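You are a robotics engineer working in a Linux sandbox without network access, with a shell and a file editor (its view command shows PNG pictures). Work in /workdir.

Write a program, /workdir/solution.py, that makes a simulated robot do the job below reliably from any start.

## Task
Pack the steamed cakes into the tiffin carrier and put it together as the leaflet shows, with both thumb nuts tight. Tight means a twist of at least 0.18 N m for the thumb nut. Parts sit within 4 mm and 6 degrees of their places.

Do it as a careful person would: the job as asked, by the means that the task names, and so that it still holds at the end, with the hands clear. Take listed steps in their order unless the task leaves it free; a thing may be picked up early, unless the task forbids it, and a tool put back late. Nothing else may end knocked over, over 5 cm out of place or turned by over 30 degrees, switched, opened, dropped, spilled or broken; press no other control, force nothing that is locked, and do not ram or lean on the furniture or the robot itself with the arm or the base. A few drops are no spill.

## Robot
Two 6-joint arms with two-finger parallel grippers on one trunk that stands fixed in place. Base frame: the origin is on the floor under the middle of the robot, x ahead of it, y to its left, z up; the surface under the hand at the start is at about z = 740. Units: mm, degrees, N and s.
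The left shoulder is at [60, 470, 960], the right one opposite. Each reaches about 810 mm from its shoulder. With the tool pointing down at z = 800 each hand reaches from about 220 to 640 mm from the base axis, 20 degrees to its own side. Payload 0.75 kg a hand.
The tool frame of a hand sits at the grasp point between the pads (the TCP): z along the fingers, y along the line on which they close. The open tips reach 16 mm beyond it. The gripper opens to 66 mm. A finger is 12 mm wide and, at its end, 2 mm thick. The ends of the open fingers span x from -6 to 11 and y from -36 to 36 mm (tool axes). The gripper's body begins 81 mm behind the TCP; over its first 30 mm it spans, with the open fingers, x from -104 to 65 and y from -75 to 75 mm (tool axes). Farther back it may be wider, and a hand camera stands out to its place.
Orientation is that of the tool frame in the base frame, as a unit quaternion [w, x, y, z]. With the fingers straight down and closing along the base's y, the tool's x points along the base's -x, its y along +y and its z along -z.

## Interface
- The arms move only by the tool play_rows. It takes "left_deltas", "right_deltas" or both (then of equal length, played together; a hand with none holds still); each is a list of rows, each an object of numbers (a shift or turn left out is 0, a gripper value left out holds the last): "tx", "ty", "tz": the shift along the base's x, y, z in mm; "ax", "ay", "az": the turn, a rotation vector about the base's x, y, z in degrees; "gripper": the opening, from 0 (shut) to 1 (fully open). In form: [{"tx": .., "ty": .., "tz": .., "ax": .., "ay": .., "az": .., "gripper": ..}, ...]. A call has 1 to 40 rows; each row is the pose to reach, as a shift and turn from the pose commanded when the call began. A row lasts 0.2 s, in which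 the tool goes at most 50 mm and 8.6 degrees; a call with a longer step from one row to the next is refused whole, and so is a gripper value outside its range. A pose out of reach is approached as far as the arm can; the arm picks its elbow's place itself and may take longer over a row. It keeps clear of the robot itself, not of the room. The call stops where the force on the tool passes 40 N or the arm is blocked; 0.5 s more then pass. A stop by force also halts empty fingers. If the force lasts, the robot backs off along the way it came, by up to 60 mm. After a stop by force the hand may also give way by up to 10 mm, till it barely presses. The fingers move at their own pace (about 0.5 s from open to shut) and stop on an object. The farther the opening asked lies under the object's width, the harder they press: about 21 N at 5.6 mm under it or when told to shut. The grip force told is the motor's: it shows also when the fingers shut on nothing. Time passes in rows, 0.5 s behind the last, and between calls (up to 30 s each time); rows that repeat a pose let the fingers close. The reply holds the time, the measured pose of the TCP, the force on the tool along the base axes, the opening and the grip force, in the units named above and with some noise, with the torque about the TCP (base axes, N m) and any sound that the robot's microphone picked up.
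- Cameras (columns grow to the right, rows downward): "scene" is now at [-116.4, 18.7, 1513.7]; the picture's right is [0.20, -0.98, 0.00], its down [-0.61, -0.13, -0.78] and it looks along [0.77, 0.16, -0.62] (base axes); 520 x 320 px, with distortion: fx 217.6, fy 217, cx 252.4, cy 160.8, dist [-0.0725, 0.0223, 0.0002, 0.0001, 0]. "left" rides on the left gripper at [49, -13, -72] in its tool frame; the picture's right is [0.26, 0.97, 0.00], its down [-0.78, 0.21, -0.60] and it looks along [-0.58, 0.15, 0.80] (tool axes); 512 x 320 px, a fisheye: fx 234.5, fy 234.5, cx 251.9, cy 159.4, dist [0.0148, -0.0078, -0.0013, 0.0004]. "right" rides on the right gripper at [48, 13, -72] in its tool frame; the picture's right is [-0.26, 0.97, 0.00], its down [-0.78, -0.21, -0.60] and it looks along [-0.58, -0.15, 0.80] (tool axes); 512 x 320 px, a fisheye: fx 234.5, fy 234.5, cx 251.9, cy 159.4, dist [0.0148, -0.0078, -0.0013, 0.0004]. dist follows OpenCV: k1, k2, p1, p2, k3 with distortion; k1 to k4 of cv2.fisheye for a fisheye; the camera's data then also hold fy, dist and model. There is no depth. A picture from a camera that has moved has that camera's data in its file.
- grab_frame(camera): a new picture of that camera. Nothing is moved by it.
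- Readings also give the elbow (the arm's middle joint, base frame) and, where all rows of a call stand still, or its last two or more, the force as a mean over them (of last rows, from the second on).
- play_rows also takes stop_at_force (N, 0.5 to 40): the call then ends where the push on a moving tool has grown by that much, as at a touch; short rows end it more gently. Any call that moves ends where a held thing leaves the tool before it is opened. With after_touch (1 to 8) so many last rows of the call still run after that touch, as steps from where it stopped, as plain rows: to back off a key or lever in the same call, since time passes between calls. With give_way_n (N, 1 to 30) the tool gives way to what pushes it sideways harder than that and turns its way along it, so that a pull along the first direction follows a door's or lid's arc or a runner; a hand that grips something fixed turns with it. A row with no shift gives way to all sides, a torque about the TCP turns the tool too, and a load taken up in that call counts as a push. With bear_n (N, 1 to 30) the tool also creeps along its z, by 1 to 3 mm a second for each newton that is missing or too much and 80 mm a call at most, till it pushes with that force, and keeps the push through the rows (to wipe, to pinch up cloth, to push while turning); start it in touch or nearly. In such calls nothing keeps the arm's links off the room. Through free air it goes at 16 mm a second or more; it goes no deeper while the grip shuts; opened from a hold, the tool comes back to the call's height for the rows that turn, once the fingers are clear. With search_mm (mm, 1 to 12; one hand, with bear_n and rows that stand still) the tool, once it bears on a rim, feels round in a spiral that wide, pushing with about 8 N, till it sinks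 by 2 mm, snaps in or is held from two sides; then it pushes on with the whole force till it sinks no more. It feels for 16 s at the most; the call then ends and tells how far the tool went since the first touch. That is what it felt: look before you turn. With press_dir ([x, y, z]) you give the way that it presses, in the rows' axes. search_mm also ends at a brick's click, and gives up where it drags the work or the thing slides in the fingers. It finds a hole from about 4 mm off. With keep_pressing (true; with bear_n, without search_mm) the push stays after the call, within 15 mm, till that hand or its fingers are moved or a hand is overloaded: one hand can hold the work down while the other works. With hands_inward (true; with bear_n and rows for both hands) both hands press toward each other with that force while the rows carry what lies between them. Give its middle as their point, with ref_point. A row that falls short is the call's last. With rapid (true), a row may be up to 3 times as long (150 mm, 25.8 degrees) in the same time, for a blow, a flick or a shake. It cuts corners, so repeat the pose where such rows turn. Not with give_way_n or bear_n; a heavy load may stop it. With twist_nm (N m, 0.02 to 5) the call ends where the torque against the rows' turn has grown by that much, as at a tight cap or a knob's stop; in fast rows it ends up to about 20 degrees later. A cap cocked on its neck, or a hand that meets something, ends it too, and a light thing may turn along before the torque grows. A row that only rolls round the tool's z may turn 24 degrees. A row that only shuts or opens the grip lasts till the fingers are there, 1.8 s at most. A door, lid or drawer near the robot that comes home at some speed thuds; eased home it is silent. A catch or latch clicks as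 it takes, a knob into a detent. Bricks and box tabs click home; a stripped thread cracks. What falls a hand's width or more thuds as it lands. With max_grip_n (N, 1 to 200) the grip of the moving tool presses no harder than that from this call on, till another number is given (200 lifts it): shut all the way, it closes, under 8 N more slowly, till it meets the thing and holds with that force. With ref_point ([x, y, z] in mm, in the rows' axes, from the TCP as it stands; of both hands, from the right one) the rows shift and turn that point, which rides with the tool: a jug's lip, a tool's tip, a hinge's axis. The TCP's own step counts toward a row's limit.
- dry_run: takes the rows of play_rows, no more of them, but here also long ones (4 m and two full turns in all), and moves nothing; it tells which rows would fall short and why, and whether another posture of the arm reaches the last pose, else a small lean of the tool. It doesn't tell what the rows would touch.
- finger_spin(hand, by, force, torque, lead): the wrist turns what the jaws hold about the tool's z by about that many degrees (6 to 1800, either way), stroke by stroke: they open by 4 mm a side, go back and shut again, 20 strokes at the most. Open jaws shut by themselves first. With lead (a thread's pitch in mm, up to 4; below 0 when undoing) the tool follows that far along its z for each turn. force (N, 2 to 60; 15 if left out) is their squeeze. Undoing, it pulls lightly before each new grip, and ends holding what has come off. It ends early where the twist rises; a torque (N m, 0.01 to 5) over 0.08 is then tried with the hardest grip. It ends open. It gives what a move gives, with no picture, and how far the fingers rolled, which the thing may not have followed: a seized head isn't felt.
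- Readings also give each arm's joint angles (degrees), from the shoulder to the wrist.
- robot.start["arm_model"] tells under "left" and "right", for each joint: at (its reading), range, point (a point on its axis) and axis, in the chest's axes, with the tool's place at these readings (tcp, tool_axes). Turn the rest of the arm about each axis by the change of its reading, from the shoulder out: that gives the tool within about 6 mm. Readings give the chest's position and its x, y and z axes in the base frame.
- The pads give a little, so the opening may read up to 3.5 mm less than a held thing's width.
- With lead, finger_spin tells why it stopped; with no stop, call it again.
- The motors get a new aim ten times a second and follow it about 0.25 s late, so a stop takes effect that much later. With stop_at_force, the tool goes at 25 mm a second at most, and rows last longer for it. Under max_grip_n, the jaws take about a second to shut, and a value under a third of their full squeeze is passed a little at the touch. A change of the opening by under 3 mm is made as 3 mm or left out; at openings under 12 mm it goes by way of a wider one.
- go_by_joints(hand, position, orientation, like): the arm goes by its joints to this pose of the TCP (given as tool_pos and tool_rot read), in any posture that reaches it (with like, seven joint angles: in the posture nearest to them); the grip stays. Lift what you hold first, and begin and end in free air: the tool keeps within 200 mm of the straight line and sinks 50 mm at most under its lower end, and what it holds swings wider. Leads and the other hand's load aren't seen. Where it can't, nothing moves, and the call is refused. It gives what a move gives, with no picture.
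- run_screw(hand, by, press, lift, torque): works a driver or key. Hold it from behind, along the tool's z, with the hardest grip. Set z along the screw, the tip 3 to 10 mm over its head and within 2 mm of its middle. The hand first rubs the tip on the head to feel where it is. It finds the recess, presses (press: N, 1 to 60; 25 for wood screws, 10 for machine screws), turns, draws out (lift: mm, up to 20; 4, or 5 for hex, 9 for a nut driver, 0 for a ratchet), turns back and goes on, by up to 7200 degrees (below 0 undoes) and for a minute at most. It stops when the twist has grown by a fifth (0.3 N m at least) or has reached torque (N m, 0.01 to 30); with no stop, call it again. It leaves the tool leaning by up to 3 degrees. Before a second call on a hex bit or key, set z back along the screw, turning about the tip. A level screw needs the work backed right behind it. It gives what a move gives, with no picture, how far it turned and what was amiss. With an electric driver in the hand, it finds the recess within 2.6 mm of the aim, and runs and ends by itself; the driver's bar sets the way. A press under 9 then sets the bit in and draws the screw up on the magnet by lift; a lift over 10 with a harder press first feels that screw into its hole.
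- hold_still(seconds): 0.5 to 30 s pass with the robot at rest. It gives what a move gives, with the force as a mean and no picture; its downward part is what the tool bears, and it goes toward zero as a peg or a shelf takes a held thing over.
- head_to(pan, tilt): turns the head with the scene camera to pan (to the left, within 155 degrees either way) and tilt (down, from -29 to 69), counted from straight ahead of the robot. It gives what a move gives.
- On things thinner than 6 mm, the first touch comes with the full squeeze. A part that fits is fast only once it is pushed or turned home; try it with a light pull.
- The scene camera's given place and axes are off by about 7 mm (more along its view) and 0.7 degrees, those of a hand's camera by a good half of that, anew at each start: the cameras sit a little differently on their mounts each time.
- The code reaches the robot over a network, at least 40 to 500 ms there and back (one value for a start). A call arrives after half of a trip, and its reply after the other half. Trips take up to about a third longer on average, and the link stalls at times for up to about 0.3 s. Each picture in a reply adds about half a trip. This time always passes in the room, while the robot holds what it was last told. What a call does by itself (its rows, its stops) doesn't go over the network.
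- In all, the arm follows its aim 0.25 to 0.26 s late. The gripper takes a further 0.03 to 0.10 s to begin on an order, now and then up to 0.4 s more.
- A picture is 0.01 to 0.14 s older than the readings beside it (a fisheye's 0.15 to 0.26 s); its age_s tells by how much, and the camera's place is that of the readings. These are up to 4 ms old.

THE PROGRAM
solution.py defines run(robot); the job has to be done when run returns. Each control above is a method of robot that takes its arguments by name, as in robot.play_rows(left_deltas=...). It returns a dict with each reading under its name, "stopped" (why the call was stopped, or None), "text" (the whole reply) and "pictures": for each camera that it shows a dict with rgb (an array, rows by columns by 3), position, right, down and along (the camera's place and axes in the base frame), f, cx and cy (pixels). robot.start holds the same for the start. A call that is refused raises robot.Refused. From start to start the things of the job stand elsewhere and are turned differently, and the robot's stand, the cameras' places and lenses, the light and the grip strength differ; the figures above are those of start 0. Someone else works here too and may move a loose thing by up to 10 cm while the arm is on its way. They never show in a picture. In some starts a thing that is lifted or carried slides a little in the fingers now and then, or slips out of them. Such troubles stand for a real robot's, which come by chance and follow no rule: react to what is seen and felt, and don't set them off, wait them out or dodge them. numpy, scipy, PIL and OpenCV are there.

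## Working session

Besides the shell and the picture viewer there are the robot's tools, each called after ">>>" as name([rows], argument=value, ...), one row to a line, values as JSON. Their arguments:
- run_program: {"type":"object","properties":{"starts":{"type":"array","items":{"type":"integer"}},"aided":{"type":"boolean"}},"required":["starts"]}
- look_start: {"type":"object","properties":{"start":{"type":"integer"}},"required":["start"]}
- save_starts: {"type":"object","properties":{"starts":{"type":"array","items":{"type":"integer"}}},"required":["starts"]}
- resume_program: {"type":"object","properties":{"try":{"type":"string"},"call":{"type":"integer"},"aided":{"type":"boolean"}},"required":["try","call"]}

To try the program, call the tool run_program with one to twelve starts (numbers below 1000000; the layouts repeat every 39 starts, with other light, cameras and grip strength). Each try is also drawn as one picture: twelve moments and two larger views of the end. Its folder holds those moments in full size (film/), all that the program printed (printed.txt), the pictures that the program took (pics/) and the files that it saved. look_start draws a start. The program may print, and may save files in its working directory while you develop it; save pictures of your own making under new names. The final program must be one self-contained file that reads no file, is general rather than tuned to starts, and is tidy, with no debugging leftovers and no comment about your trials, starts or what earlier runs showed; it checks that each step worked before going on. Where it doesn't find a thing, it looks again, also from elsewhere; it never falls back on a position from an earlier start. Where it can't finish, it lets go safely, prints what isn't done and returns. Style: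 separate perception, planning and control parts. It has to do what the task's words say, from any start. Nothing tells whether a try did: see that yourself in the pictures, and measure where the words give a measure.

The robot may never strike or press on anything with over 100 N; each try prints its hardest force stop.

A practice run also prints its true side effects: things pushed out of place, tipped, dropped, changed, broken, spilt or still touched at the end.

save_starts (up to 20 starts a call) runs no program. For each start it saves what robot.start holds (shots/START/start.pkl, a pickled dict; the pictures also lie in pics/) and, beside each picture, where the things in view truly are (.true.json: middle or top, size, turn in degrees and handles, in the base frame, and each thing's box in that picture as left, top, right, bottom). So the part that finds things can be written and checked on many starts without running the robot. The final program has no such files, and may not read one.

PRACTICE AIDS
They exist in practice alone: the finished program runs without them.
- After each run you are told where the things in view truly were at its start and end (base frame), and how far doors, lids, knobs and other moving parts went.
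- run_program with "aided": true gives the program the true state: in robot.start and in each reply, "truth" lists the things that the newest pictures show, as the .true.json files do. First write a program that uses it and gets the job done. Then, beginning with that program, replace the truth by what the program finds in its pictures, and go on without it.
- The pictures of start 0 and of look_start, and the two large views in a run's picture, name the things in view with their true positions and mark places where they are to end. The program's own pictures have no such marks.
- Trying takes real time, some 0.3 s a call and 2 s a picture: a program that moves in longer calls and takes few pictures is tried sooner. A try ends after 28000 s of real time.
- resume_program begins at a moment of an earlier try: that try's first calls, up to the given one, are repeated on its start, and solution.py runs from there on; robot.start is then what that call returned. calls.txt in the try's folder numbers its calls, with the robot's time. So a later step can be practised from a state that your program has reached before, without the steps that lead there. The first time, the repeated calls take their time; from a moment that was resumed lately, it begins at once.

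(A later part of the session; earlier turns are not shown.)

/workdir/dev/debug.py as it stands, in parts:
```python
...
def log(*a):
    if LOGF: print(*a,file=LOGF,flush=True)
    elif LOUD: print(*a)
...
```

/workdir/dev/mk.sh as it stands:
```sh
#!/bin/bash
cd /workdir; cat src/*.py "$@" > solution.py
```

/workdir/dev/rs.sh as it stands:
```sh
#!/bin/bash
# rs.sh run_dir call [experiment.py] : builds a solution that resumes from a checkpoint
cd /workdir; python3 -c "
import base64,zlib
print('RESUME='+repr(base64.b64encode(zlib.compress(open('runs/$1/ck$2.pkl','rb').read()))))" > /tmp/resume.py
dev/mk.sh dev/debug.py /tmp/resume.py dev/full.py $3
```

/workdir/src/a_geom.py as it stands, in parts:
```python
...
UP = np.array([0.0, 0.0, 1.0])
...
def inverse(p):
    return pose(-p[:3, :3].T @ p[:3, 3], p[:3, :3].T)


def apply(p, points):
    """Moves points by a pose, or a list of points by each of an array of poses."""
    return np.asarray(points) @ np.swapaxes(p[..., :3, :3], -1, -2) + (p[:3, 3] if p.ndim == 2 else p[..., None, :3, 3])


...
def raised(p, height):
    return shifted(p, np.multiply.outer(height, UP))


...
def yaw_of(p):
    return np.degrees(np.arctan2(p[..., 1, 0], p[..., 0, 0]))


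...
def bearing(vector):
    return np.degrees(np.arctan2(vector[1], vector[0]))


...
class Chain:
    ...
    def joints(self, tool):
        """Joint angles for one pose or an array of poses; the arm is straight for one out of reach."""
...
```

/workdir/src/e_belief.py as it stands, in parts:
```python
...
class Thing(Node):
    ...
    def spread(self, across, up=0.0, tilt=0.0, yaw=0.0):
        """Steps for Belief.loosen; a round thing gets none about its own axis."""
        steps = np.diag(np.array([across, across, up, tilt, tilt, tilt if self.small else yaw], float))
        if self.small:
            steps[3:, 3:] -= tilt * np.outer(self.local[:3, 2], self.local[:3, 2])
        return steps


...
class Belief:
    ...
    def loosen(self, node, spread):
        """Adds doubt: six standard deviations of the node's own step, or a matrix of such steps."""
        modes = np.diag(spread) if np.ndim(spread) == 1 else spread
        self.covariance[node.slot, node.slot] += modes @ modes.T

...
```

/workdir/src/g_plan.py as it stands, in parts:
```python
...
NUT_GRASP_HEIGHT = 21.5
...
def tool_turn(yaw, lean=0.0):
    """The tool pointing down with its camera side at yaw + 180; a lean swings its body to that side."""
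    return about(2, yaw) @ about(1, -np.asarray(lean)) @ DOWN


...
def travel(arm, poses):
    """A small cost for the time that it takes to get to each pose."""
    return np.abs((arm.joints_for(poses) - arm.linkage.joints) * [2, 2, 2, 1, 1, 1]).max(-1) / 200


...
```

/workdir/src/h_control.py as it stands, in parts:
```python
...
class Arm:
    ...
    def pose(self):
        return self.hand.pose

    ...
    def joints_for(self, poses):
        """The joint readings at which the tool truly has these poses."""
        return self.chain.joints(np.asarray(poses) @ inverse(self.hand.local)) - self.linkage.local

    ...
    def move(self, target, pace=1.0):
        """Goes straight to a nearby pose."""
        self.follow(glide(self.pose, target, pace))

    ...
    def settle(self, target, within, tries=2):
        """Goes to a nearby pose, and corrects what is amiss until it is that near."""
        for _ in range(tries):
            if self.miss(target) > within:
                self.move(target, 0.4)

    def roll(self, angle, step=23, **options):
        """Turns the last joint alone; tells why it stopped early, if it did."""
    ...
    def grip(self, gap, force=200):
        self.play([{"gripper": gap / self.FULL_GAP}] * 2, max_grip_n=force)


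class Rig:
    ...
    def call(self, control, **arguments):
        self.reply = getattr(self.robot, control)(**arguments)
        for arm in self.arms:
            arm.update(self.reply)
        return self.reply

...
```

>>> resume_program(try="013_start21", call=340)

```text
start 21: the program ran to its end; ended at 729 s after 84 calls; force stops 0; side effects: none; picture: runs/015_start21/film.png
truly, at the start (base frame, mm): tiffin frame middle [549.0, 305.0, 842.0], turned -91.0 degrees; green tiffin pan middle [579.0, 522.0, 774.0], turned -91.0 degrees; green steamed cake middle [400.0, 707.0, 768.0], turned 64.0 degrees; green steamed cake middle [486.0, -59.0, 768.0], turned -91.0 degrees; yellow tiffin pan middle [569.0, 86.0, 774.0], turned -91.0 degrees; brown steamed cake middle [518.0, 713.0, 768.0], turned 54.0 degrees; brown steamed cake middle [569.0, -42.0, 768.0], turned -7.0 degrees; pink tiffin pan middle [372.0, 526.0, 774.0], turned 78.0 degrees; pink steamed cake middle [594.0, 702.0, 768.0], turned -41.0 degrees; pink steamed cake middle [344.0, -68.0, 768.0], turned -120.0 degrees; tiffin cover middle [388.0, 96.0, 760.0], turned -70.0 degrees; carrying handle middle [436.0, 307.0, 778.0], turned -91.0 degrees; thumb nut middle [358.0, 371.0, 756.0], turned 95.0 degrees; thumb nut middle [379.0, 242.0, 756.0], turned 164.0 degrees; black work board middle [494.0, 306.0, 744.0], turned -91.0 degrees
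truly, at the end (base frame, mm): tiffin frame middle [547.0, 343.0, 842.0], turned -91.0 degrees; green tiffin pan middle [546.0, 343.0, 790.0], turned -91.0 degrees; yellow tiffin pan middle [546.0, 344.0, 840.0], turned -92.0 degrees; pink tiffin pan middle [546.0, 344.0, 890.0], turned -91.0 degrees; tiffin cover middle [548.0, 344.0, 926.0], turned 89.0 degrees; carrying handle middle [548.0, 342.0, 949.0], turned 89.0 degrees; thumb nut middle [548.0, 419.0, 936.0], turned -130.0 degrees; thumb nut middle [379.0, 242.0, 756.0], turned 164.0 degrees; black work board middle [494.0, 306.0, 744.0], turned -91.0 degrees; leaflet middle [815.0, 172.0, 873.0], turned -97.0 degrees; prayer mat middle [520.0, -295.0, 742.0], its own corners [[342.0, -177.0, 741.0], [342.0, -416.0, 741.0], [699.0, -418.0, 741.0], [699.0, -171.0, 741.0]], 100% lying open
robot 729s real 138s cpu 7s calls 424
```

```bash
cd /workdir; grep -v "^  \[.*look" runs/015_start21/log.txt | cut -c1-220
```

```text
[341] start bearing 1 [548.5 421.1 948.7] [ 5.  28.6 70.4  2.  81.4 92.6] F [2.9, -1.0, 0.1] T [0.01, -0.01, 0.07] 33.7 nut [ 0.92  0.31 11.02]
   settled [-0.21 -0.01  1.09  0.    0.02 -0.04]
[349] at bearing 180 [548.3 419.3 945.5] [  5.5  28.7  70.7   0.9  81.1 -86.8] F [-2.9, 0.3, -1.4] T [-0.03, -0.09, -0.03] 33.7 nut [0.17 0.09 8.45]
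[351] step bearing -154 [549.3 419.7 944.8] [  5.5  28.7  70.8   0.8  80.5 -62.1] F [6.3, -0.7, 0.5] T [-0.03, 0.12, -0.09] 33.7 nut [ 0.19 -0.83  7.69]
[352] step bearing -150 [548.8 419.4 945. ] [  5.5  28.7  70.8   0.9  80.8 -56.9] F [3.5, -0.5, 0.7] T [-0.06, 0.08, -0.1] 33.7 nut [ 0.28 -0.18  7.87]
[353] step bearing -145 [549.  419.4 945.1] [  5.5  28.7  70.8   0.9  80.7 -52.2] F [3.2, -0.9, -0.3] T [-0.02, 0.11, -0.09] 33.7 nut [ 0.41 -0.29  7.96]
[354] step bearing -139 [549.1 419.4 945.1] [  5.5  28.7  70.8   0.9  80.7 -46.8] F [0.8, -0.2, -0.6] T [-0.01, 0.04, -0.11] 33.7 nut [ 0.52 -0.32  7.94]
[355] step bearing -134 [549.2 419.4 945.1] [  5.5  28.7  70.8   0.9  80.6 -41.9] F [2.9, -0.7, 0.6] T [-0.01, 0.1, -0.1] 33.7 nut [ 0.6  -0.33  7.93]
[356] step bearing -129 [549.2 419.6 945.2] [  5.5  28.7  70.8   0.9  80.6 -37.1] F [0.3, 0.9, 0.1] T [-0.12, 0.02, -0.14] 33.7 nut [ 0.5  -0.4   8.02]
[357] step bearing -124 [549.3 419.8 945.3] [  5.5  28.7  70.8   0.8  80.6 -32.1] F [1.6, 0.1, -0.1] T [-0.11, 0.05, -0.12] 33.7 nut [ 0.51 -0.56  8.11]
[358] step bearing -119 [549.4 419.5 945.3] [  5.5  28.7  70.8   0.8  80.6 -27. ] F [5.2, 0.1, -0.2] T [-0.03, 0.11, -0.11] 33.7 nut [ 0.81 -0.29  8.09]
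[359] step bearing -115 [548.4 419.3 945.3] [  5.5  28.7  70.8   0.9  80.9 -22.1] F [1.5, 0.8, -0.7] T [-0.07, 0.09, -0.09] 33.7 nut [0.01 0.43 8.08]
[360] step bearing -109 [548.9 419.5 945.6] [  5.5  28.7  70.8   0.9  80.7 -16.9] F [2.6, 0.3, 0.4] T [-0.03, 0.1, -0.14] 33.7 nut [0.38 0.08 8.37]
[361] step bearing -106 [548.2 419.9 945.7] [  5.5  28.6  70.8   0.8  80.9 -12.2] F [0.7, -0.2, 2.3] T [-0.09, -0.16, -0.25] 33.8 nut [-0.43 -0.07  8.47]
   settled [ 0.2  -0.54  0.22  0.08 -0.22 -0.46]
[368] at bearing -179 [547.8 418.7 944.9] [  5.6  28.5  71.3   0.9  80.4 -86.9] F [7.8, 0.0, 1.9] T [-0.08, 0.09, 0.02] 33.7 nut [0.48 1.12 7.64]
[370] step bearing 155 [546.7 418.7 944.6] [   5.6   28.4   71.4    1.    80.6 -111.5] F [-5.4, 0.6, -1.6] T [-0.07, -0.09, 0.1] 33.7 nut [2.05 1.09 7.54]
[371] step bearing 149 [546.4 419.  944.7] [   5.6   28.4   71.3    0.9   80.7 -116.6] F [-2.8, 0.5, -0.6] T [0.01, -0.08, 0.07] 33.7 nut [2.19 1.35 7.62]
[372] step bearing 144 [546.3 419.  945.1] [   5.6   28.4   71.3    0.9   80.9 -121.4] F [-5.7, -0.1, -1.8] T [-0.06, -0.11, 0.07] 33.7 nut [2.46 1.27 8.01]
[373] step bearing 139 [546.6 418.9 945.2] [   5.6   28.4   71.2    0.9   80.9 -126.5] F [-5.6, 0.2, -1.7] T [-0.01, 0.0, 0.08] 33.7 nut [2.6  0.75 8.1 ]
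[374] step bearing 134 [546.8 418.9 945.3] [   5.6   28.4   71.2    0.9   80.9 -131.6] F [-4.4, 1.1, -0.6] T [-0.05, -0.02, 0.11] 33.7 nut [2.62 0.4  8.2 ]
[375] step bearing 129 [546.6 419.5 945.7] [   5.5   28.4   71.1    0.9   80.9 -136.6] F [-4.7, -0.2, -1.4] T [-0.09, 0.02, 0.15] 33.7 nut [2.54 0.77 8.59]
[376] step bearing 127 [548.7 419.6 945.8] [   5.5   28.4   71.1    0.9   80.4 -141.6] F [3.4, -0.4, 1.2] T [-0.01, 0.14, 0.12] 33.7 nut [ 0.89 -0.59  8.72]
[377] step bearing 121 [548.2 419.9 945.9] [   5.5   28.4   71.1    0.9   80.5 -146.5] F [0.3, -0.9, 0.5] T [-0.05, 0.05, 0.1] 33.7 nut [ 1.26 -0.14  8.81]
[378] step bearing 114 [546.9 419.9 945.2] [   5.5   28.4   71.3    0.9   80.8 -151.5] F [-1.9, -0.2, -0.5] T [-0.06, 0.04, 0.11] 33.7 nut [2.59 0.34 8.08]
[379] step bearing 112 [548.2 419.9 945.3] [   5.5   28.4   71.3    0.9   80.4 -156.4] F [4.0, -0.5, 1.2] T [-0.02, 0.11, 0.15] 33.7 nut [ 1.43 -0.34  8.2 ]
[380] step bearing 106 [548.  420.5 946.3] [   5.5   28.4   71.1    0.7   80.6 -161.3] F [-3.8, 0.1, -0.6] T [-0.03, -0.15, 0.15] 33.8 nut [1.56 0.2  9.2 ]
[381] step bearing 103 [549.2 420.9 946.7] [   5.4   28.4   71.     0.8   80.4 -166.2] F [1.2, -0.5, 1.2] T [-0.06, 0.04, 0.16] 33.8 nut [0.38 0.25 9.59]
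   settled [-0.48 -0.44  1.42 -0.15 -0.08  0.21]
[390] at bearing 0 [549.9 419.6 945.3] [ 5.4 29.1 70.1  1.1 81.2 92.4] F [-5.7, -0.5, -3.5] T [-0.06, -0.1, 0.1] 33.7 nut [-1.24  1.09  8.42]
[392] step bearing 26 [551.2 419.7 945.5] [  5.4  29.1  70.1   1.   80.9 116.6] F [2.5, -0.5, 0.7] T [0.0, 0.1, -0.14] 33.7 nut [-2.07  1.95  8.57]
[393] step bearing 30 [550.4 420.3 945.3] [  5.4  29.1  70.1   0.9  81.2 121.8] F [-2.7, 0.4, -1.6] T [0.01, 0.03, -0.08] 33.7 nut [-1.3   1.34  8.37]
[394] step bearing 36 [551.  420.1 945.6] [  5.4  29.1  70.1   0.9  81.  126.8] F [0.9, 0.1, -0.2] T [0.0, 0.09, -0.04] 33.7 nut [-1.96  1.67  8.65]
[395] step bearing 42 [551.5 420.1 945.6] [  5.4  29.1  70.1   0.9  80.8 132. ] F [-2.1, 0.5, -0.9] T [-0.08, -0.09, -0.09] 33.7 nut [-2.42  1.93  8.64]
[396] step bearing 46 [551.2 420.2 945.6] [  5.4  29.1  70.1   0.9  80.9 136.9] F [1.5, 0.8, -1.0] T [0.01, 0.09, -0.1] 33.7 nut [-2.3   1.6   8.63]
[397] step bearing 51 [551.  419.8 945.7] [  5.4  29.1  70.1   1.   81.  141.6] F [-3.3, 0.2, -1.5] T [0.05, -0.08, -0.12] 33.7 nut [-2.57  0.98  8.71]
[398] step bearing 54 [549.5 420.2 945.6] [  5.4  29.1  70.1   0.9  81.4 147.1] F [-7.6, 0.9, -2.3] T [-0.08, -0.07, -0.1] 33.7 nut [-1.16  0.19  8.61]
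[399] step bearing 60 [549.7 420.2 945.7] [  5.4  29.1  70.1   0.9  81.3 152.2] F [-2.6, 0.5, -0.9] T [-0.04, 0.08, -0.1] 33.7 nut [-1.36  0.22  8.7 ]
[400] step bearing 66 [550.6 420.1 945.9] [  5.5  29.1  70.1   0.9  81.1 156.8] F [1.0, 0.0, -0.2] T [-0.03, 0.07, -0.12] 33.7 nut [-2.26  0.46  8.9 ]
[401] step bearing 71 [550.8 419.8 945.9] [  5.5  29.1  70.1   1.   81.1 161.7] F [-4.0, -0.1, -1.6] T [0.06, -0.08, -0.15] 33.7 nut [-2.6   0.08  8.89]
[402] step bearing 75 [550.2 420.1 946.2] [  5.5  29.1  70.    0.9  81.3 166.9] F [-1.7, -0.3, -1.1] T [-0.02, 0.08, -0.07] 33.7 nut [-1.92  0.    9.19]
[403] step bearing 81 [550.7 419.8 946.2] [  5.5  29.1  70.    1.   81.2 171.9] F [-3.5, 0.4, -2.1] T [0.03, -0.13, -0.12] 33.7 nut [-2.49 -0.32  9.17]
   settled [-0.32 -0.47  0.86 -0.08 -0.08 -0.43]
[410] at bearing -0 [548.2 420.  944.8] [ 5.4 28.7 70.9  1.1 80.7 92.9] F [-3.6, 0.0, -0.9] T [0.0, -0.08, -0.03] 33.7 nut [-0.43 -0.18  7.82]
[412] step bearing -25 [547.7 420.5 944.7] [ 5.4 28.7 70.9  0.9 80.9 68.6] F [-6.5, 0.3, -2.7] T [0.05, -0.08, 0.14] 33.7 nut [-0.23 -0.7   7.67]
[413] step bearing -31 [547.6 420.6 944.9] [ 5.4 28.7 70.9  0.9 81.  63.5] F [-3.9, 0.2, -1.8] T [0.04, -0.01, 0.09] 33.7 nut [-0.27 -0.81  7.86]
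[414] step bearing -35 [547.9 420.3 945.3] [ 5.4 28.7 70.8  0.9 81.  58.6] F [-6.8, 0.6, -1.7] T [0.01, -0.1, 0.09] 33.7 nut [-0.42 -0.36  8.25]
[415] step bearing -40 [548.  420.3 945.4] [ 5.4 28.7 70.8  0.9 81.  53.5] F [-3.4, 0.6, -0.2] T [0.02, 0.12, 0.11] 33.7 nut [-0.36 -0.25  8.35]
[416] step bearing -44 [549.  420.5 945.5] [ 5.4 28.7 70.8  0.9 80.8 48.6] F [-0.3, 0.4, 0.9] T [0.02, 0.11, 0.09] 33.7 nut [0.47 0.35 8.45]
[417] step bearing -47 [550.1 420.4 945.4] [ 5.4 28.7 70.8  0.9 80.4 43.7] F [7.1, -1.1, 1.0] T [0.05, 0.09, 0.09] 33.7 nut [1.3  1.12 8.33]
[418] step bearing -53 [549.  420.7 945.3] [ 5.4 28.7 70.8  0.8 80.7 38.8] F [-3.6, 0.5, -0.9] T [-0.09, -0.09, 0.1] 33.7 nut [0.64 0.08 8.23]
[419] step bearing -57 [550.  420.9 945.3] [ 5.4 28.7 70.8  0.9 80.5 33.7] F [-1.7, 0.4, -1.1] T [0.01, -0.11, 0.11] 33.7 nut [1.62 0.36 8.22]
[420] step bearing -63 [549.2 420.3 945.3] [ 5.4 28.7 70.8  1.1 80.7 28.6] F [-2.0, -0.5, -1.0] T [0.03, 0.03, 0.1] 33.7 nut [0.63 0.45 8.21]
[421] step bearing -68 [549.2 420.6 945.3] [ 5.4 28.7 70.8  1.  80.7 23.7] F [0.4, 0.1, -0.3] T [0.01, 0.01, 0.09] 33.7 nut [0.76 0.09 8.21]
[422] step bearing -72 [549.7 421.2 945.1] [ 5.4 28.7 70.8  0.8 80.5 18.7] F [-0.1, -0.4, -0.5] T [-0.01, -0.09, 0.11] 33.7 nut [ 1.43 -0.46  8.  ]
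[423] step bearing -76 [550.  421.6 945.3] [ 5.3 28.7 70.8  0.8 80.4 13.8] F [1.4, 0.5, 0.7] T [-0.01, 0.07, 0.2] 33.7 nut [ 1.77 -0.9   8.18]
PRINT robot 729s real 138s cpu 7s calls 424
```

```bash
cd /workdir; cat > dev/e1.py <<'EOF'
def experiment(job,R):
    np.set_printoptions(precision=2)
    arm=job.rig.left; sc=job.scene; nut=[t for t in sc.stock if t.kind=='nut' and t.parent is not None][0]
    def st(tag):
        r=job.rig.reply; d=apply(inverse(arm.pose),sc.frame.place)
        tn=[x for x in R.truth or [] if 'nut' in x['name'] and x['centre'][2]>900]
        log(f'[{R.n}] t={R.t:.0f}',tag,f'b {bearing(d):.0f}',np.array(r['left_tool_pos']),arm.linkage.joints[5],'F',r['left_ft_force'],'T',r['left_torque'],arm.gap,'nut',apply(inverse(arm.pose),nut.place+9.5*UP),nut.local[:3,3],f'fy {yaw_of(sc.frame.pose):.1f}',[(x['centre'][2],x['yaw']) for x in tn])
    sc.look(arm,sc.frame,nut); st('start'); log([x for x in R.truth if 'nut' in x['name']])
    def target(t): return pose(nut.place+NUT_GRASP_HEIGHT*UP,tool_turn(bearing(nut.place-sc.frame.place)+180+t))
    def look(): job.rig.belief.loosen(arm.hand,[.5,.5,0,0,0,1]); job.rig.belief.loosen(nut,nut.spread(.1,.4)); sc.look(arm,sc.frame,nut)
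    arm.move(raised(arm.pose,45),.6); job.hands.travel(arm,raised(target(60),40)); look(); arm.move(target(60),.4)
    def back():
        arm.roll((arm.joints_for(target(60))[5]-arm.linkage.joints[5])*arm.chain.sign[5]); look(); arm.settle(target(60),1.8); st('ready')
    for k in range(30):
        back(); arm.grip(0,12); s=arm.roll(120,twist_nm=.12); st('stroke'); arm.grip(34)
        if s: break
    for tw in(.15,.26,.26):
        back(); arm.grip(0); st('held'); s=arm.roll(100,2.5,twist_nm=tw); st(f'tight {tw}'); job.rig.call('hold_still',seconds=1); st('still'); arm.grip(34); st('open')
    back(); arm.grip(0)
    for k in range(14): arm.roll(2,2); st('creep')
    arm.grip(34); look(); st('end'); arm.move(raised(arm.pose,45),.6)
    job.finish=lambda:None
EOF
dev/rs.sh 013_start21 340 dev/e1.py
```

```text
(no output)
```

>>> resume_program(try="013_start21", call=340, aided=true)

```text
start 21: the program ran to its end; ended at 904 s after 166 calls; force stops 0; side effects: none; picture: runs/016_start21/film.png
truly, at the start (base frame, mm): tiffin frame middle [549.0, 305.0, 842.0], turned -91.0 degrees; green tiffin pan middle [579.0, 522.0, 774.0], turned -91.0 degrees; green steamed cake middle [400.0, 707.0, 768.0], turned 64.0 degrees; green steamed cake middle [486.0, -59.0, 768.0], turned -91.0 degrees; yellow tiffin pan middle [569.0, 86.0, 774.0], turned -91.0 degrees; brown steamed cake middle [518.0, 713.0, 768.0], turned 54.0 degrees; brown steamed cake middle [569.0, -42.0, 768.0], turned -7.0 degrees; pink tiffin pan middle [372.0, 526.0, 774.0], turned 78.0 degrees; pink steamed cake middle [594.0, 702.0, 768.0], turned -41.0 degrees; pink steamed cake middle [344.0, -68.0, 768.0], turned -120.0 degrees; tiffin cover middle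 [388.0, 96.0, 760.0], turned -70.0 degrees; carrying handle middle [436.0, 307.0, 778.0], turned -91.0 degrees; thumb nut middle [358.0, 371.0, 756.0], turned 95.0 degrees; thumb nut middle [379.0, 242.0, 756.0], turned 164.0 degrees; black work board middle [494.0, 306.0, 744.0], turned -91.0 degrees
truly, at the end (base frame, mm): tiffin frame middle [568.0, 388.0, 842.0], turned -126.0 degrees; green tiffin pan middle [567.0, 389.0, 790.0], turned -126.0 degrees; yellow tiffin pan middle [567.0, 389.0, 840.0], turned -126.0 degrees; pink tiffin pan middle [568.0, 390.0, 890.0], turned -126.0 degrees; tiffin cover middle [568.0, 389.0, 926.0], turned 54.0 degrees; carrying handle middle [569.0, 388.0, 948.0], turned 54.0 degrees; thumb nut middle [613.0, 450.0, 931.0], turned 0.0 degrees; thumb nut middle [380.0, 241.0, 756.0], turned 164.0 degrees; black work board middle [495.0, 306.0, 744.0], turned -91.0 degrees; leaflet middle [815.0, 172.0, 873.0], turned -97.0 degrees; prayer mat middle [520.0, -295.0, 742.0], its own corners [[342.0, -177.0, 741.0], [342.0, -416.0, 741.0], [699.0, -418.0, 741.0], [699.0, -171.0, 741.0]], 100% lying open
robot 904s real 639s cpu 20s calls 506
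```

```bash
cd /workdir; grep -v "^  \[.*look" runs/016_start21/log.txt | cut -c1-250
```

```text
[341] t=624 start b 1 [548.5 421.1 948.7] 92.6 F [2.9, -1.0, 0.1] T [0.01, -0.01, 0.07] 33.7 nut [ 0.92  0.31 11.03] [-75.53  -0.48 181.12] fy -91.7 [(936.0, -131.0)]
[{'name': 'thumb nut', 'centre': [549.0, 419.0, 936.0], 'size': [26.0, 26.0, 15.0], 'yaw': -131.0, 'tilt': 0, 'foot_top_z': [929.0, 944.0]}, {'name': 'thumb nut', 'centre': [379.0, 242.0, 756.0], 'size': [26.0, 26.0, 15.0], 'yaw': 164.0, 'tilt': 0, '
   settled [-0.23  2.1   1.77  0.11 -0.25  0.47]
[349] t=639 ready b -119 [549.3 421.7 951.4] -26.2 F [-6.4, 1.5, -1.3] T [0.03, -0.07, -0.09] 33.7 nut [-1.23 -1.75 13.77] [-76.12  -0.3  180.89] fy -91.3 [(936.0, -131.0)]
[351] t=644 stroke b 122 [548.8 419.4 951.1] -145.2 F [3.4, -0.8, 4.3] T [-0.04, 0.02, 0.06] 25.0 nut [-0.59 -0.52 13.41] [-76.12  -0.3  180.89] fy -91.3 [(936.0, 110.0)]
   settled [-0.55 -0.62 -2.06 -0.07  0.19  0.82]
[356] t=650 ready b -120 [548.6 418.9 947.4] -23.8 F [-0.2, 0.4, -0.7] T [-0.01, 0.1, -0.01] 34.0 nut [-0.19  0.84  9.93] [-76.12  -0.24 180.74] fy -91.3 [(936.0, 109.0)]
[358] t=654 stroke b 123 [549.9 420.  947.8] -143.4 F [3.4, 0.6, -0.1] T [-0.19, 0.14, 0.11] 24.8 nut [-1.3  -0.58 10.25] [-76.12  -0.24 180.74] fy -91.3 [(936.0, -4.0)]
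   settled [ 0.29 -0.53  1.91 -0.01 -0.31  0.86]
[362] t=660 ready b -118 [549.1 419.2 951.2] -23.0 F [6.2, -0.3, 1.4] T [0.01, 0.13, -0.07] 33.7 nut [ 0.58  0.28 13.9 ] [-76.1   -0.23 180.52] fy -91.2 [(936.0, -4.0)]
[364] t=664 stroke b 123 [548.2 419.2 950.7] -142.1 F [6.5, -1.6, 5.8] T [-0.07, 0.21, 0.14] 23.6 nut [ 0.62 -0.42 13.35] [-76.1   -0.23 180.52] fy -91.2 [(935.0, -123.0)]
   settled [-0.39 -0.98  1.35 -0.02 -0.1   0.87]
[368] t=670 ready b -119 [548.9 418.4 950.4] -23.7 F [-5.3, 1.0, -0.8] T [-0.04, -0.09, -0.13] 33.7 nut [ 0.18  1.04 13.35] [-76.08  -0.23 180.16] fy -91.2 [(935.0, -124.0)]
[370] t=675 stroke b 123 [548.5 419.2 949.9] -142.7 F [3.5, 0.0, 4.2] T [-0.05, 0.04, 0.13] 25.3 nut [ 0.22 -0.49 12.86] [-76.08  -0.23 180.16] fy -91.2 [(935.0, 117.0)]
   settled [ 0.79 -0.41 -1.17 -0.02  0.11  0.57]
[374] t=680 ready b -119 [549.7 419.1 947.6] -24.1 F [3.8, -0.2, 0.7] T [0.01, 0.08, -0.09] 34.3 nut [ 0.88 -0.03 10.83] [-76.09  -0.23 179.85] fy -91.2 [(935.0, 117.0)]
[376] t=685 stroke b 123 [549.8 420.  947.5] -143.4 F [5.2, -0.7, 1.6] T [-0.05, 0.18, 0.1] 23.6 nut [-0.98 -0.5  10.73] [-76.09  -0.23 179.85] fy -91.2 [(935.0, 8.0)]
   settled [-0.01 -0.63 -0.05 -0.07 -0.2   0.47]
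[381] t=692 ready b -119 [548.8 418.8 948.4] -23.5 F [1.9, -0.1, -0.1] T [0.01, 0.1, -0.04] 33.7 nut [ 0.35  0.54 11.95] [-76.13  -0.15 179.42] fy -91.2 [(935.0, 8.0)]
[383] t=696 stroke b 123 [549.  419.5 948.4] -142.8 F [-3.7, 1.0, 0.3] T [-0.34, -0.07, 0.18] 25.0 nut [ 0.3  -0.7  11.99] [-76.13  -0.15 179.42] fy -91.2 [(934.0, -112.0)]
   settled [-0.23  0.29  0.79 -0.09 -0.15  0.65]
[387] t=702 ready b -119 [548.7 419.6 948.6] -24.4 F [-0.8, 1.3, -1.0] T [-0.05, 0.05, -0.1] 34.0 nut [-0.3  -0.13 12.79] [-76.18  -0.09 179.06] fy -91.2 [(934.0, -112.0)]
[389] t=706 stroke b 123 [548.8 419.4 948.4] -143.1 F [7.8, -0.6, 4.3] T [-0.06, 0.2, 0.1] 25.2 nut [ 0.42 -0.71 12.52] [-76.18  -0.09 179.06] fy -91.2 [(934.0, 130.0)]
   settled [ 0.37 -0.26  1.12  0.05 -0.18  0.5 ]
[393] t=712 ready b -119 [549.5 419.5 948.8] -24.2 F [-1.5, 0.1, -0.1] T [-0.01, 0.12, -0.06] 34.2 nut [ 0.49  0.   13.12] [-76.19  -0.02 178.71] fy -91.1 [(934.0, 129.0)]
[395] t=717 stroke b 121 [548.5 419.  948.4] -143.7 F [-1.8, 0.0, 1.7] T [-0.18, -0.08, 0.16] 23.5 nut [ 1.03 -0.72 12.73] [-76.19  -0.02 178.71] fy -91.1 [(934.0, 10.0)]
   settled [-0.41  0.37  0.14  0.01  0.3   0.76]
[399] t=722 ready b -120 [548.8 420.  947.6] -23.9 F [0.2, 0.2, 1.0] T [-0.1, 0.06, -0.03] 33.5 nut [-0.59 -0.08 12.13] [-76.25   0.06 178.39] fy -91.2 [(934.0, 10.0)]
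[401] t=727 stroke b 123 [549.9 420.  947.1] -142.7 F [-2.2, 0.2, -0.8] T [0.04, 0.11, 0.13] 25.2 nut [-0.24 -0.58 11.7 ] [-76.25   0.06 178.39] fy -91.2 [(933.0, -109.0)]
   settled [-0.9  -0.   -0.15 -0.11  0.11  0.43]
[405] t=732 ready b -121 [548.8 419.6 946.9] -24.5 F [-2.0, 0.6, 0.5] T [-0.1, -0.2, -0.14] 34.3 nut [-0.78  0.5  11.85] [-76.26   0.11 177.92] fy -91.2 [(933.0, -109.0)]
[407] t=737 stroke b 125 [550.5 420.6 946.7] -143.0 F [2.2, 0.0, 1.1] T [0.12, 0.12, 0.11] 24.0 nut [-1.45 -0.32 11.76] [-76.26   0.11 177.92] fy -91.2 [(933.0, 139.0)]
   settled [-0.6   1.    0.4  -0.1  -0.2   0.89]
[411] t=742 ready b -119 [548.3 420.9 947. ] -24.5 F [-1.9, 1.0, -0.6] T [-0.08, -0.04, -0.2] 33.8 nut [-0.97 -0.56 12.41] [-76.27   0.21 177.67] fy -91.1 [(933.0, 139.0)]
[413] t=746 stroke b 124 [549.6 420.5 947. ] -142.9 F [-1.4, 0.7, 0.3] T [-0.19, 0.11, 0.15] 24.3 nut [-0.29 -0.12 12.4 ] [-76.27   0.21 177.67] fy -91.1 [(933.0, 20.0)]
   settled [ 0.13  1.57  1.48  0.16 -0.1   0.5 ]
[418] t=752 ready b -119 [549.2 421.2 947.7] -24.1 F [-8.0, 2.1, 0.6] T [-0.3, -0.29, -0.16] 34.3 nut [-0.69 -1.46 13.48] [-76.32   0.24 177.2 ] fy -91.0 [(933.0, 20.0)]
[420] t=757 stroke b 125 [551.2 421.  947.4] -142.9 F [-5.0, 0.7, 0.5] T [0.05, -0.13, 0.16] 25.3 nut [-2.23 -0.71 13.22] [-76.32   0.24 177.2 ] fy -91.0 [(932.0, -98.0)]
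   settled [-0.83  0.61  2.77  0.01 -0.03  0.13]
[423] t=760 ready b -120 [549.7 420.8 949. ] -26.7 F [2.4, 0.3, 3.7] T [-0.18, -0.04, -0.28] 34.5 nut [-1.02 -0.1  14.77] [-76.36   0.33 177.06] fy -91.2 [(932.0, -98.0)]
[425] t=766 stroke b 124 [551.  420.6 948. ] -144.9 F [-1.0, 0.3, -1.1] T [-0.18, 0.0, 0.12] 23.6 nut [-1.59 -0.4  14.04] [-76.36   0.33 177.06] fy -91.2 [(932.0, 144.0)]
   settled [ 0.2  -0.04  3.32 -0.09 -0.25  0.66]
[429] t=772 ready b -119 [551.  420.3 949.1] -24.6 F [-7.4, 1.6, 2.4] T [-0.1, -0.28, -0.21] 33.7 nut [ 0.26 -0.09 15.32] [-76.41   0.36 176.62] fy -91.2 [(933.0, 143.0)]
[431] t=777 stroke b 128 [554.7 423.4 947.8] -143.4 F [-1.7, 1.1, -0.2] T [-0.11, -0.03, 0.13] 24.5 nut [-5.6   0.18 14.09] [-76.41   0.36 176.62] fy -91.2 [(932.0, 23.0)]
   settled [-0.41 -1.01  2.86 -0.11 -0.03  0.75]
[435] t=782 ready b -119 [554.2 420.8 947.6] -26.3 F [-3.1, 1.0, 4.2] T [-0.25, 0.02, -0.24] 33.7 nut [ 0.22  1.09 14.86] [-77.33   3.17 176.31] fy -91.2 [(933.0, 23.0)]
[437] t=786 stroke b 129 [558.9 425.5 946. ] -144.6 F [-0.9, 0.8, 1.0] T [-0.05, -0.04, 0.09] 23.6 nut [-6.63  0.91 13.  ] [-77.33   3.17 176.31] fy -91.2 [(931.0, -86.0)]
   settled [-0.69 -0.22  1.01 -0.16 -0.13  0.57]
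[441] t=792 ready b -120 [558.1 423.5 946.6] -28.9 F [-13.6, 1.6, 1.0] T [-0.17, -0.28, -0.26] 33.8 nut [-0.41  0.58 13.01] [-77.43   3.4  176.35] fy -91.4 [(934.0, -86.0)]
[443] t=797 stroke b 127 [562.6 428.6 944.7] -147.9 F [-6.2, 2.2, -0.5] T [-0.08, -0.22, 0.19] 24.3 nut [-10.03   3.61  11.24] [-77.43   3.4  176.35] fy -91.4 [(931.0, 155.0)]
   settled [ 0.57 -0.17  0.95  0.01 -0.2   0.62]
[448] t=804 ready b -118 [565.7 426.7 945.5] -29.8 F [-4.2, 0.4, 3.2] T [-0.23, -0.18, -0.21] 34.7 nut [ 0.6  -0.22 12.95] [-77.56   1.56 174.86] fy -94.5 [(934.0, 155.0)]
[450] t=809 stroke b 129 [570.9 433.8 942.1] -149.0 F [8.3, 1.0, 0.7] T [-0.1, -0.1, 0.05] 23.0 nut [-9.93  2.47  9.82] [-77.56   1.56 174.86] fy -94.5 [(931.0, 39.0)]
   settled [-0.65 -0.43 -0.57 -0.04  0.11  0.81]
[455] t=816 ready b -120 [572.4 429.6 945. ] -35.9 F [-8.1, 1.0, -0.1] T [-0.08, -0.15, -0.09] 34.3 nut [-0.23  0.77 11.43] [-81.06   9.52 176.52] fy -94.5 [(934.0, 39.0)]
  [457] stopped: stopped in row 6 (left hand): the torque grew by the amount asked; the commanded pose is now the measured one
[457] t=821 stroke b 131 [577.1 437.9 941.9] -150.5 F [4.7, -0.3, 1.1] T [0.09, 0.08, -0.12] 23.5 nut [-8.19  4.61  8.32] [-81.06   9.52 176.52] fy -94.5 [(930.0, -69.0)]
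   settled [-0.34  5.72 -0.75 -0.08 -0.16  1.56]
[462] t=829 ready b -119 [576.5 440.6 944.4] -33.9 F [1.7, 2.2, 1.2] T [-0.18, -0.02, -0.16] 33.5 nut [-3.71 -4.35 11.26] [-77.46   1.39 174.69] fy -97.9 [(933.0, -38.0)]
[463] t=830 held b -119 [576.5 440.5 944.8] -33.9 F [-4.6, 2.2, -1.6] T [0.06, -0.12, -0.1] 0.0 nut [-3.63 -4.25 11.67] [-77.46   1.39 174.69] fy -97.9 [(931.0, -29.0)]
[465] t=840 tight 0.15 b 141 [575.3 435.4 948.9] -132.8 F [-5.6, 1.5, 1.6] T [-0.06, -0.05, 0.13] 0.0 nut [ 0.46  0.4  16.32] [-77.46   1.39 174.69] fy -97.9 [(931.0, -28.0)]
[466] t=842 still b 141 [575.4 435.5 948.9] -133.2 F [-4.3, 1.4, 2.0] T [-0.03, 0.11, 0.12] 0.0 nut [ 0.29  0.38 16.32] [-77.46   1.39 174.69] fy -97.9 [(931.0, -28.0)]
[467] t=844 open b 141 [575.  444.9 953.5] -133.2 F [2.5, 1.7, 6.6] T [-0.1, 0.05, 0.04] 33.2 nut [-6.14  7.48 20.94] [-77.46   1.39 174.69] fy -97.9 [(934.0, -29.0)]
   settled [-0.86 -5.31  4.85 -0.4  -0.44  0.42]
[471] t=850 ready b -118 [575.2 430.4 948.4] -33.5 F [-8.8, 0.4, 4.8] T [-0.12, -0.2, -0.09] 33.5 nut [ 2.81  4.7  16.82] [-77.48   1.38 174.72] fy -97.9 [(931.0, -46.0)]
[472] t=851 held b -118 [575.5 430.  948.4] -33.5 F [-5.8, 0.2, 1.9] T [-0.06, 0.01, 0.01] 0.0 nut [ 3.34  4.85 16.81] [-77.48   1.38 174.72] fy -97.9 [(932.0, -44.0)]
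[474] t=860 tight 0.26 b 145 [578.5 437.5 948.6] -133.1 F [-9.5, 2.3, -0.9] T [-0.13, -0.04, 0.13] 0.0 nut [-2.92 -0.44 17.01] [-77.48   1.38 174.72] fy -97.9 [(931.0, -44.0)]
[475] t=862 still b 145 [578.3 437.6 948.6] -133.2 F [-8.7, 1.9, -0.3] T [-0.12, -0.06, 0.18] 0.0 nut [-2.81 -0.2  17.01] [-77.48   1.38 174.72] fy -97.9 [(931.0, -44.0)]
[476] t=863 open b 142 [575.8 445.  952.3] -133.2 F [-10.8, 3.3, 1.8] T [-0.12, -0.06, 0.02] 33.2 nut [-6.17  7.06 20.68] [-77.48   1.38 174.72] fy -97.9 [(934.0, -44.0)]
   settled [-0.52 -1.35  1.33 -0.11 -0.12  0.56]
[480] t=869 ready b -119 [576.2 433.8 944.9] -33.8 F [-6.4, 0.4, 3.3] T [-0.02, -0.05, -0.08] 34.3 nut [ 0.47  1.39 13.33] [-77.48   1.38 174.72] fy -97.9 [(932.0, -29.0)]
[481] t=870 held b -119 [576.5 433.8 944.9] -33.8 F [-8.1, 0.3, 1.6] T [-0.1, -0.13, -0.14] 0.0 nut [ 0.73  1.19 13.33] [-77.48   1.38 174.72] fy -97.9 [(933.0, -30.0)]
[483] t=880 tight 0.26 b 147 [580.9 446.6 944.8] -132.9 F [-5.4, 1.8, -0.8] T [-0.16, 0.04, 0.23] 0.0 nut [-11.61   4.38  13.11] [-77.48   1.38 174.72] fy -97.9 [(931.0, -30.0)]
[484] t=882 still b 147 [580.7 446.6 944.9] -133.0 F [-5.8, 3.3, -1.9] T [-0.13, -0.01, 0.18] 0.0 nut [-11.47   4.52  13.21] [-77.48   1.38 174.72] fy -97.9 [(931.0, -30.0)]
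[485] t=883 open b 146 [579.7 451.8 948. ] -133.0 F [4.4, 4.7, 8.5] T [-0.23, 0.09, 0.15] 33.0 nut [-14.55   8.93  16.24] [-77.48   1.38 174.72] fy -97.9 [(934.0, -29.0)]
   settled [ 0.05  1.3   1.31  0.13 -0.1   0.72]
[488] t=887 ready b -119 [576.3 436.6 944.5] -34.2 F [-6.1, 1.7, 3.2] T [-0.2, -0.04, -0.34] 34.3 nut [-0.77 -1.09 13.31] [-77.48   1.38 174.72] fy -97.9 [(932.0, 1.0)]
[490] t=889 creep b -120 [576.5 437.4 944.7] -35.2 F [-11.2, 0.8, -0.3] T [-0.1, -0.06, -0.05] 0.0 nut [-1.13 -1.82 13.52] [-77.48   1.38 174.72] fy -97.9 [(932.0, 1.0)]
[491] t=890 creep b -122 [576.7 438.2 944.3] -37.1 F [-10.3, 0.3, 0.0] T [-0.08, -0.07, 0.04] 0.0 nut [-1.55 -2.53 13.11] [-77.48   1.38 174.72] fy -97.9 [(932.0, 1.0)]
[492] t=891 creep b -124 [576.7 439.1 944.4] -39.0 F [-7.7, 0.8, 1.4] T [-0.1, 0.02, 0.1] 0.0 nut [-2.22 -3.16 13.21] [-77.48   1.38 174.72] fy -97.9 [(931.0, 1.0)]
[493] t=892 creep b -126 [576.5 440.  944.1] -40.9 F [-11.6, 2.2, 0.8] T [-0.14, -0.03, 0.08] 0.0 nut [-3.11 -3.61 12.9 ] [-77.48   1.38 174.72] fy -97.9 [(931.0, 1.0)]
[494] t=892 creep b -127 [577.2 440.6 944.1] -43.0 F [-5.7, 2.0, 1.6] T [-0.18, -0.08, 0.07] 0.0 nut [-3.14 -4.49 12.88] [-77.48   1.38 174.72] fy -97.9 [(931.0, 1.0)]
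[495] t=893 creep b -128 [577.8 441.2 943.8] -45.0 F [-5.5, 2.0, 0.5] T [-0.16, -0.26, 0.06] 0.0 nut [-3.32 -5.25 12.58] [-77.48   1.38 174.72] fy -97.9 [(931.0, 0.0)]
[496] t=894 creep b -130 [578.1 441.7 943.6] -47.2 F [1.2, 1.0, 5.4] T [-0.08, -0.03, 0.04] 0.0 nut [-3.67 -5.64 12.38] [-77.48   1.38 174.72] fy -97.9 [(931.0, 0.0)]
[497] t=895 creep b -132 [578.5 442.  943.6] -49.1 F [1.9, 0.9, 2.8] T [-0.12, -0.19, 0.05] 0.0 nut [-3.83 -6.05 12.37] [-77.48   1.38 174.72] fy -97.9 [(931.0, 0.0)]
[498] t=896 creep b -133 [578.5 442.3 943.6] -51.0 F [0.2, 2.4, 1.9] T [-0.07, 0.04, 0.12] 0.0 nut [-4.26 -6.1  12.37] [-77.48   1.38 174.72] fy -97.9 [(931.0, 0.0)]
[499] t=897 creep b -135 [578.5 442.1 943.5] -53.0 F [-1.3, 2.1, 1.9] T [-0.03, 0.04, 0.08] 0.0 nut [-4.27 -5.84 12.26] [-77.48   1.38 174.72] fy -97.9 [(931.0, 0.0)]
[500] t=897 creep b -137 [578.5 441.6 943.5] -54.9 F [-0.9, 1.2, 1.0] T [0.05, 0.1, 0.09] 0.0 nut [-4.02 -5.4  12.26] [-77.48   1.38 174.72] fy -97.9 [(931.0, 0.0)]
[501] t=898 creep b -139 [578.6 440.8 943.4] -57.0 F [-1.6, 0.7, 0.0] T [0.06, 0.1, 0.05] 0.0 nut [-3.45 -4.93 12.16] [-77.48   1.38 174.72] fy -97.9 [(931.0, 0.0)]
[502] t=899 creep b -141 [579.1 441.2 942.7] -59.1 F [0.6, 1.2, 1.0] T [-0.01, -0.05, 0.1] 0.0 nut [-3.74 -5.49 11.44] [-77.48   1.38 174.72] fy -97.9 [(931.0, 0.0)]
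[503] t=900 creep b -142 [578.9 440.5 942.4] -61.1 F [-1.6, -0.4, 0.0] T [0.0, -0.13, 0.12] 0.0 nut [-3.35 -4.87 11.14] [-77.48   1.38 174.72] fy -97.9 [(931.0, 0.0)]
[505] t=901 end b -144 [577.8 437.3 942.7] -61.2 F [-4.6, 0.4, -1.4] T [-0.02, -0.11, 0.06] 34.0 nut [-2.16 -1.77 10.91] [-77.49   1.37 174.77] fy -97.9 [(931.0, 0.0)]
PRINT robot 904s real 639s cpu 20s calls 506
```

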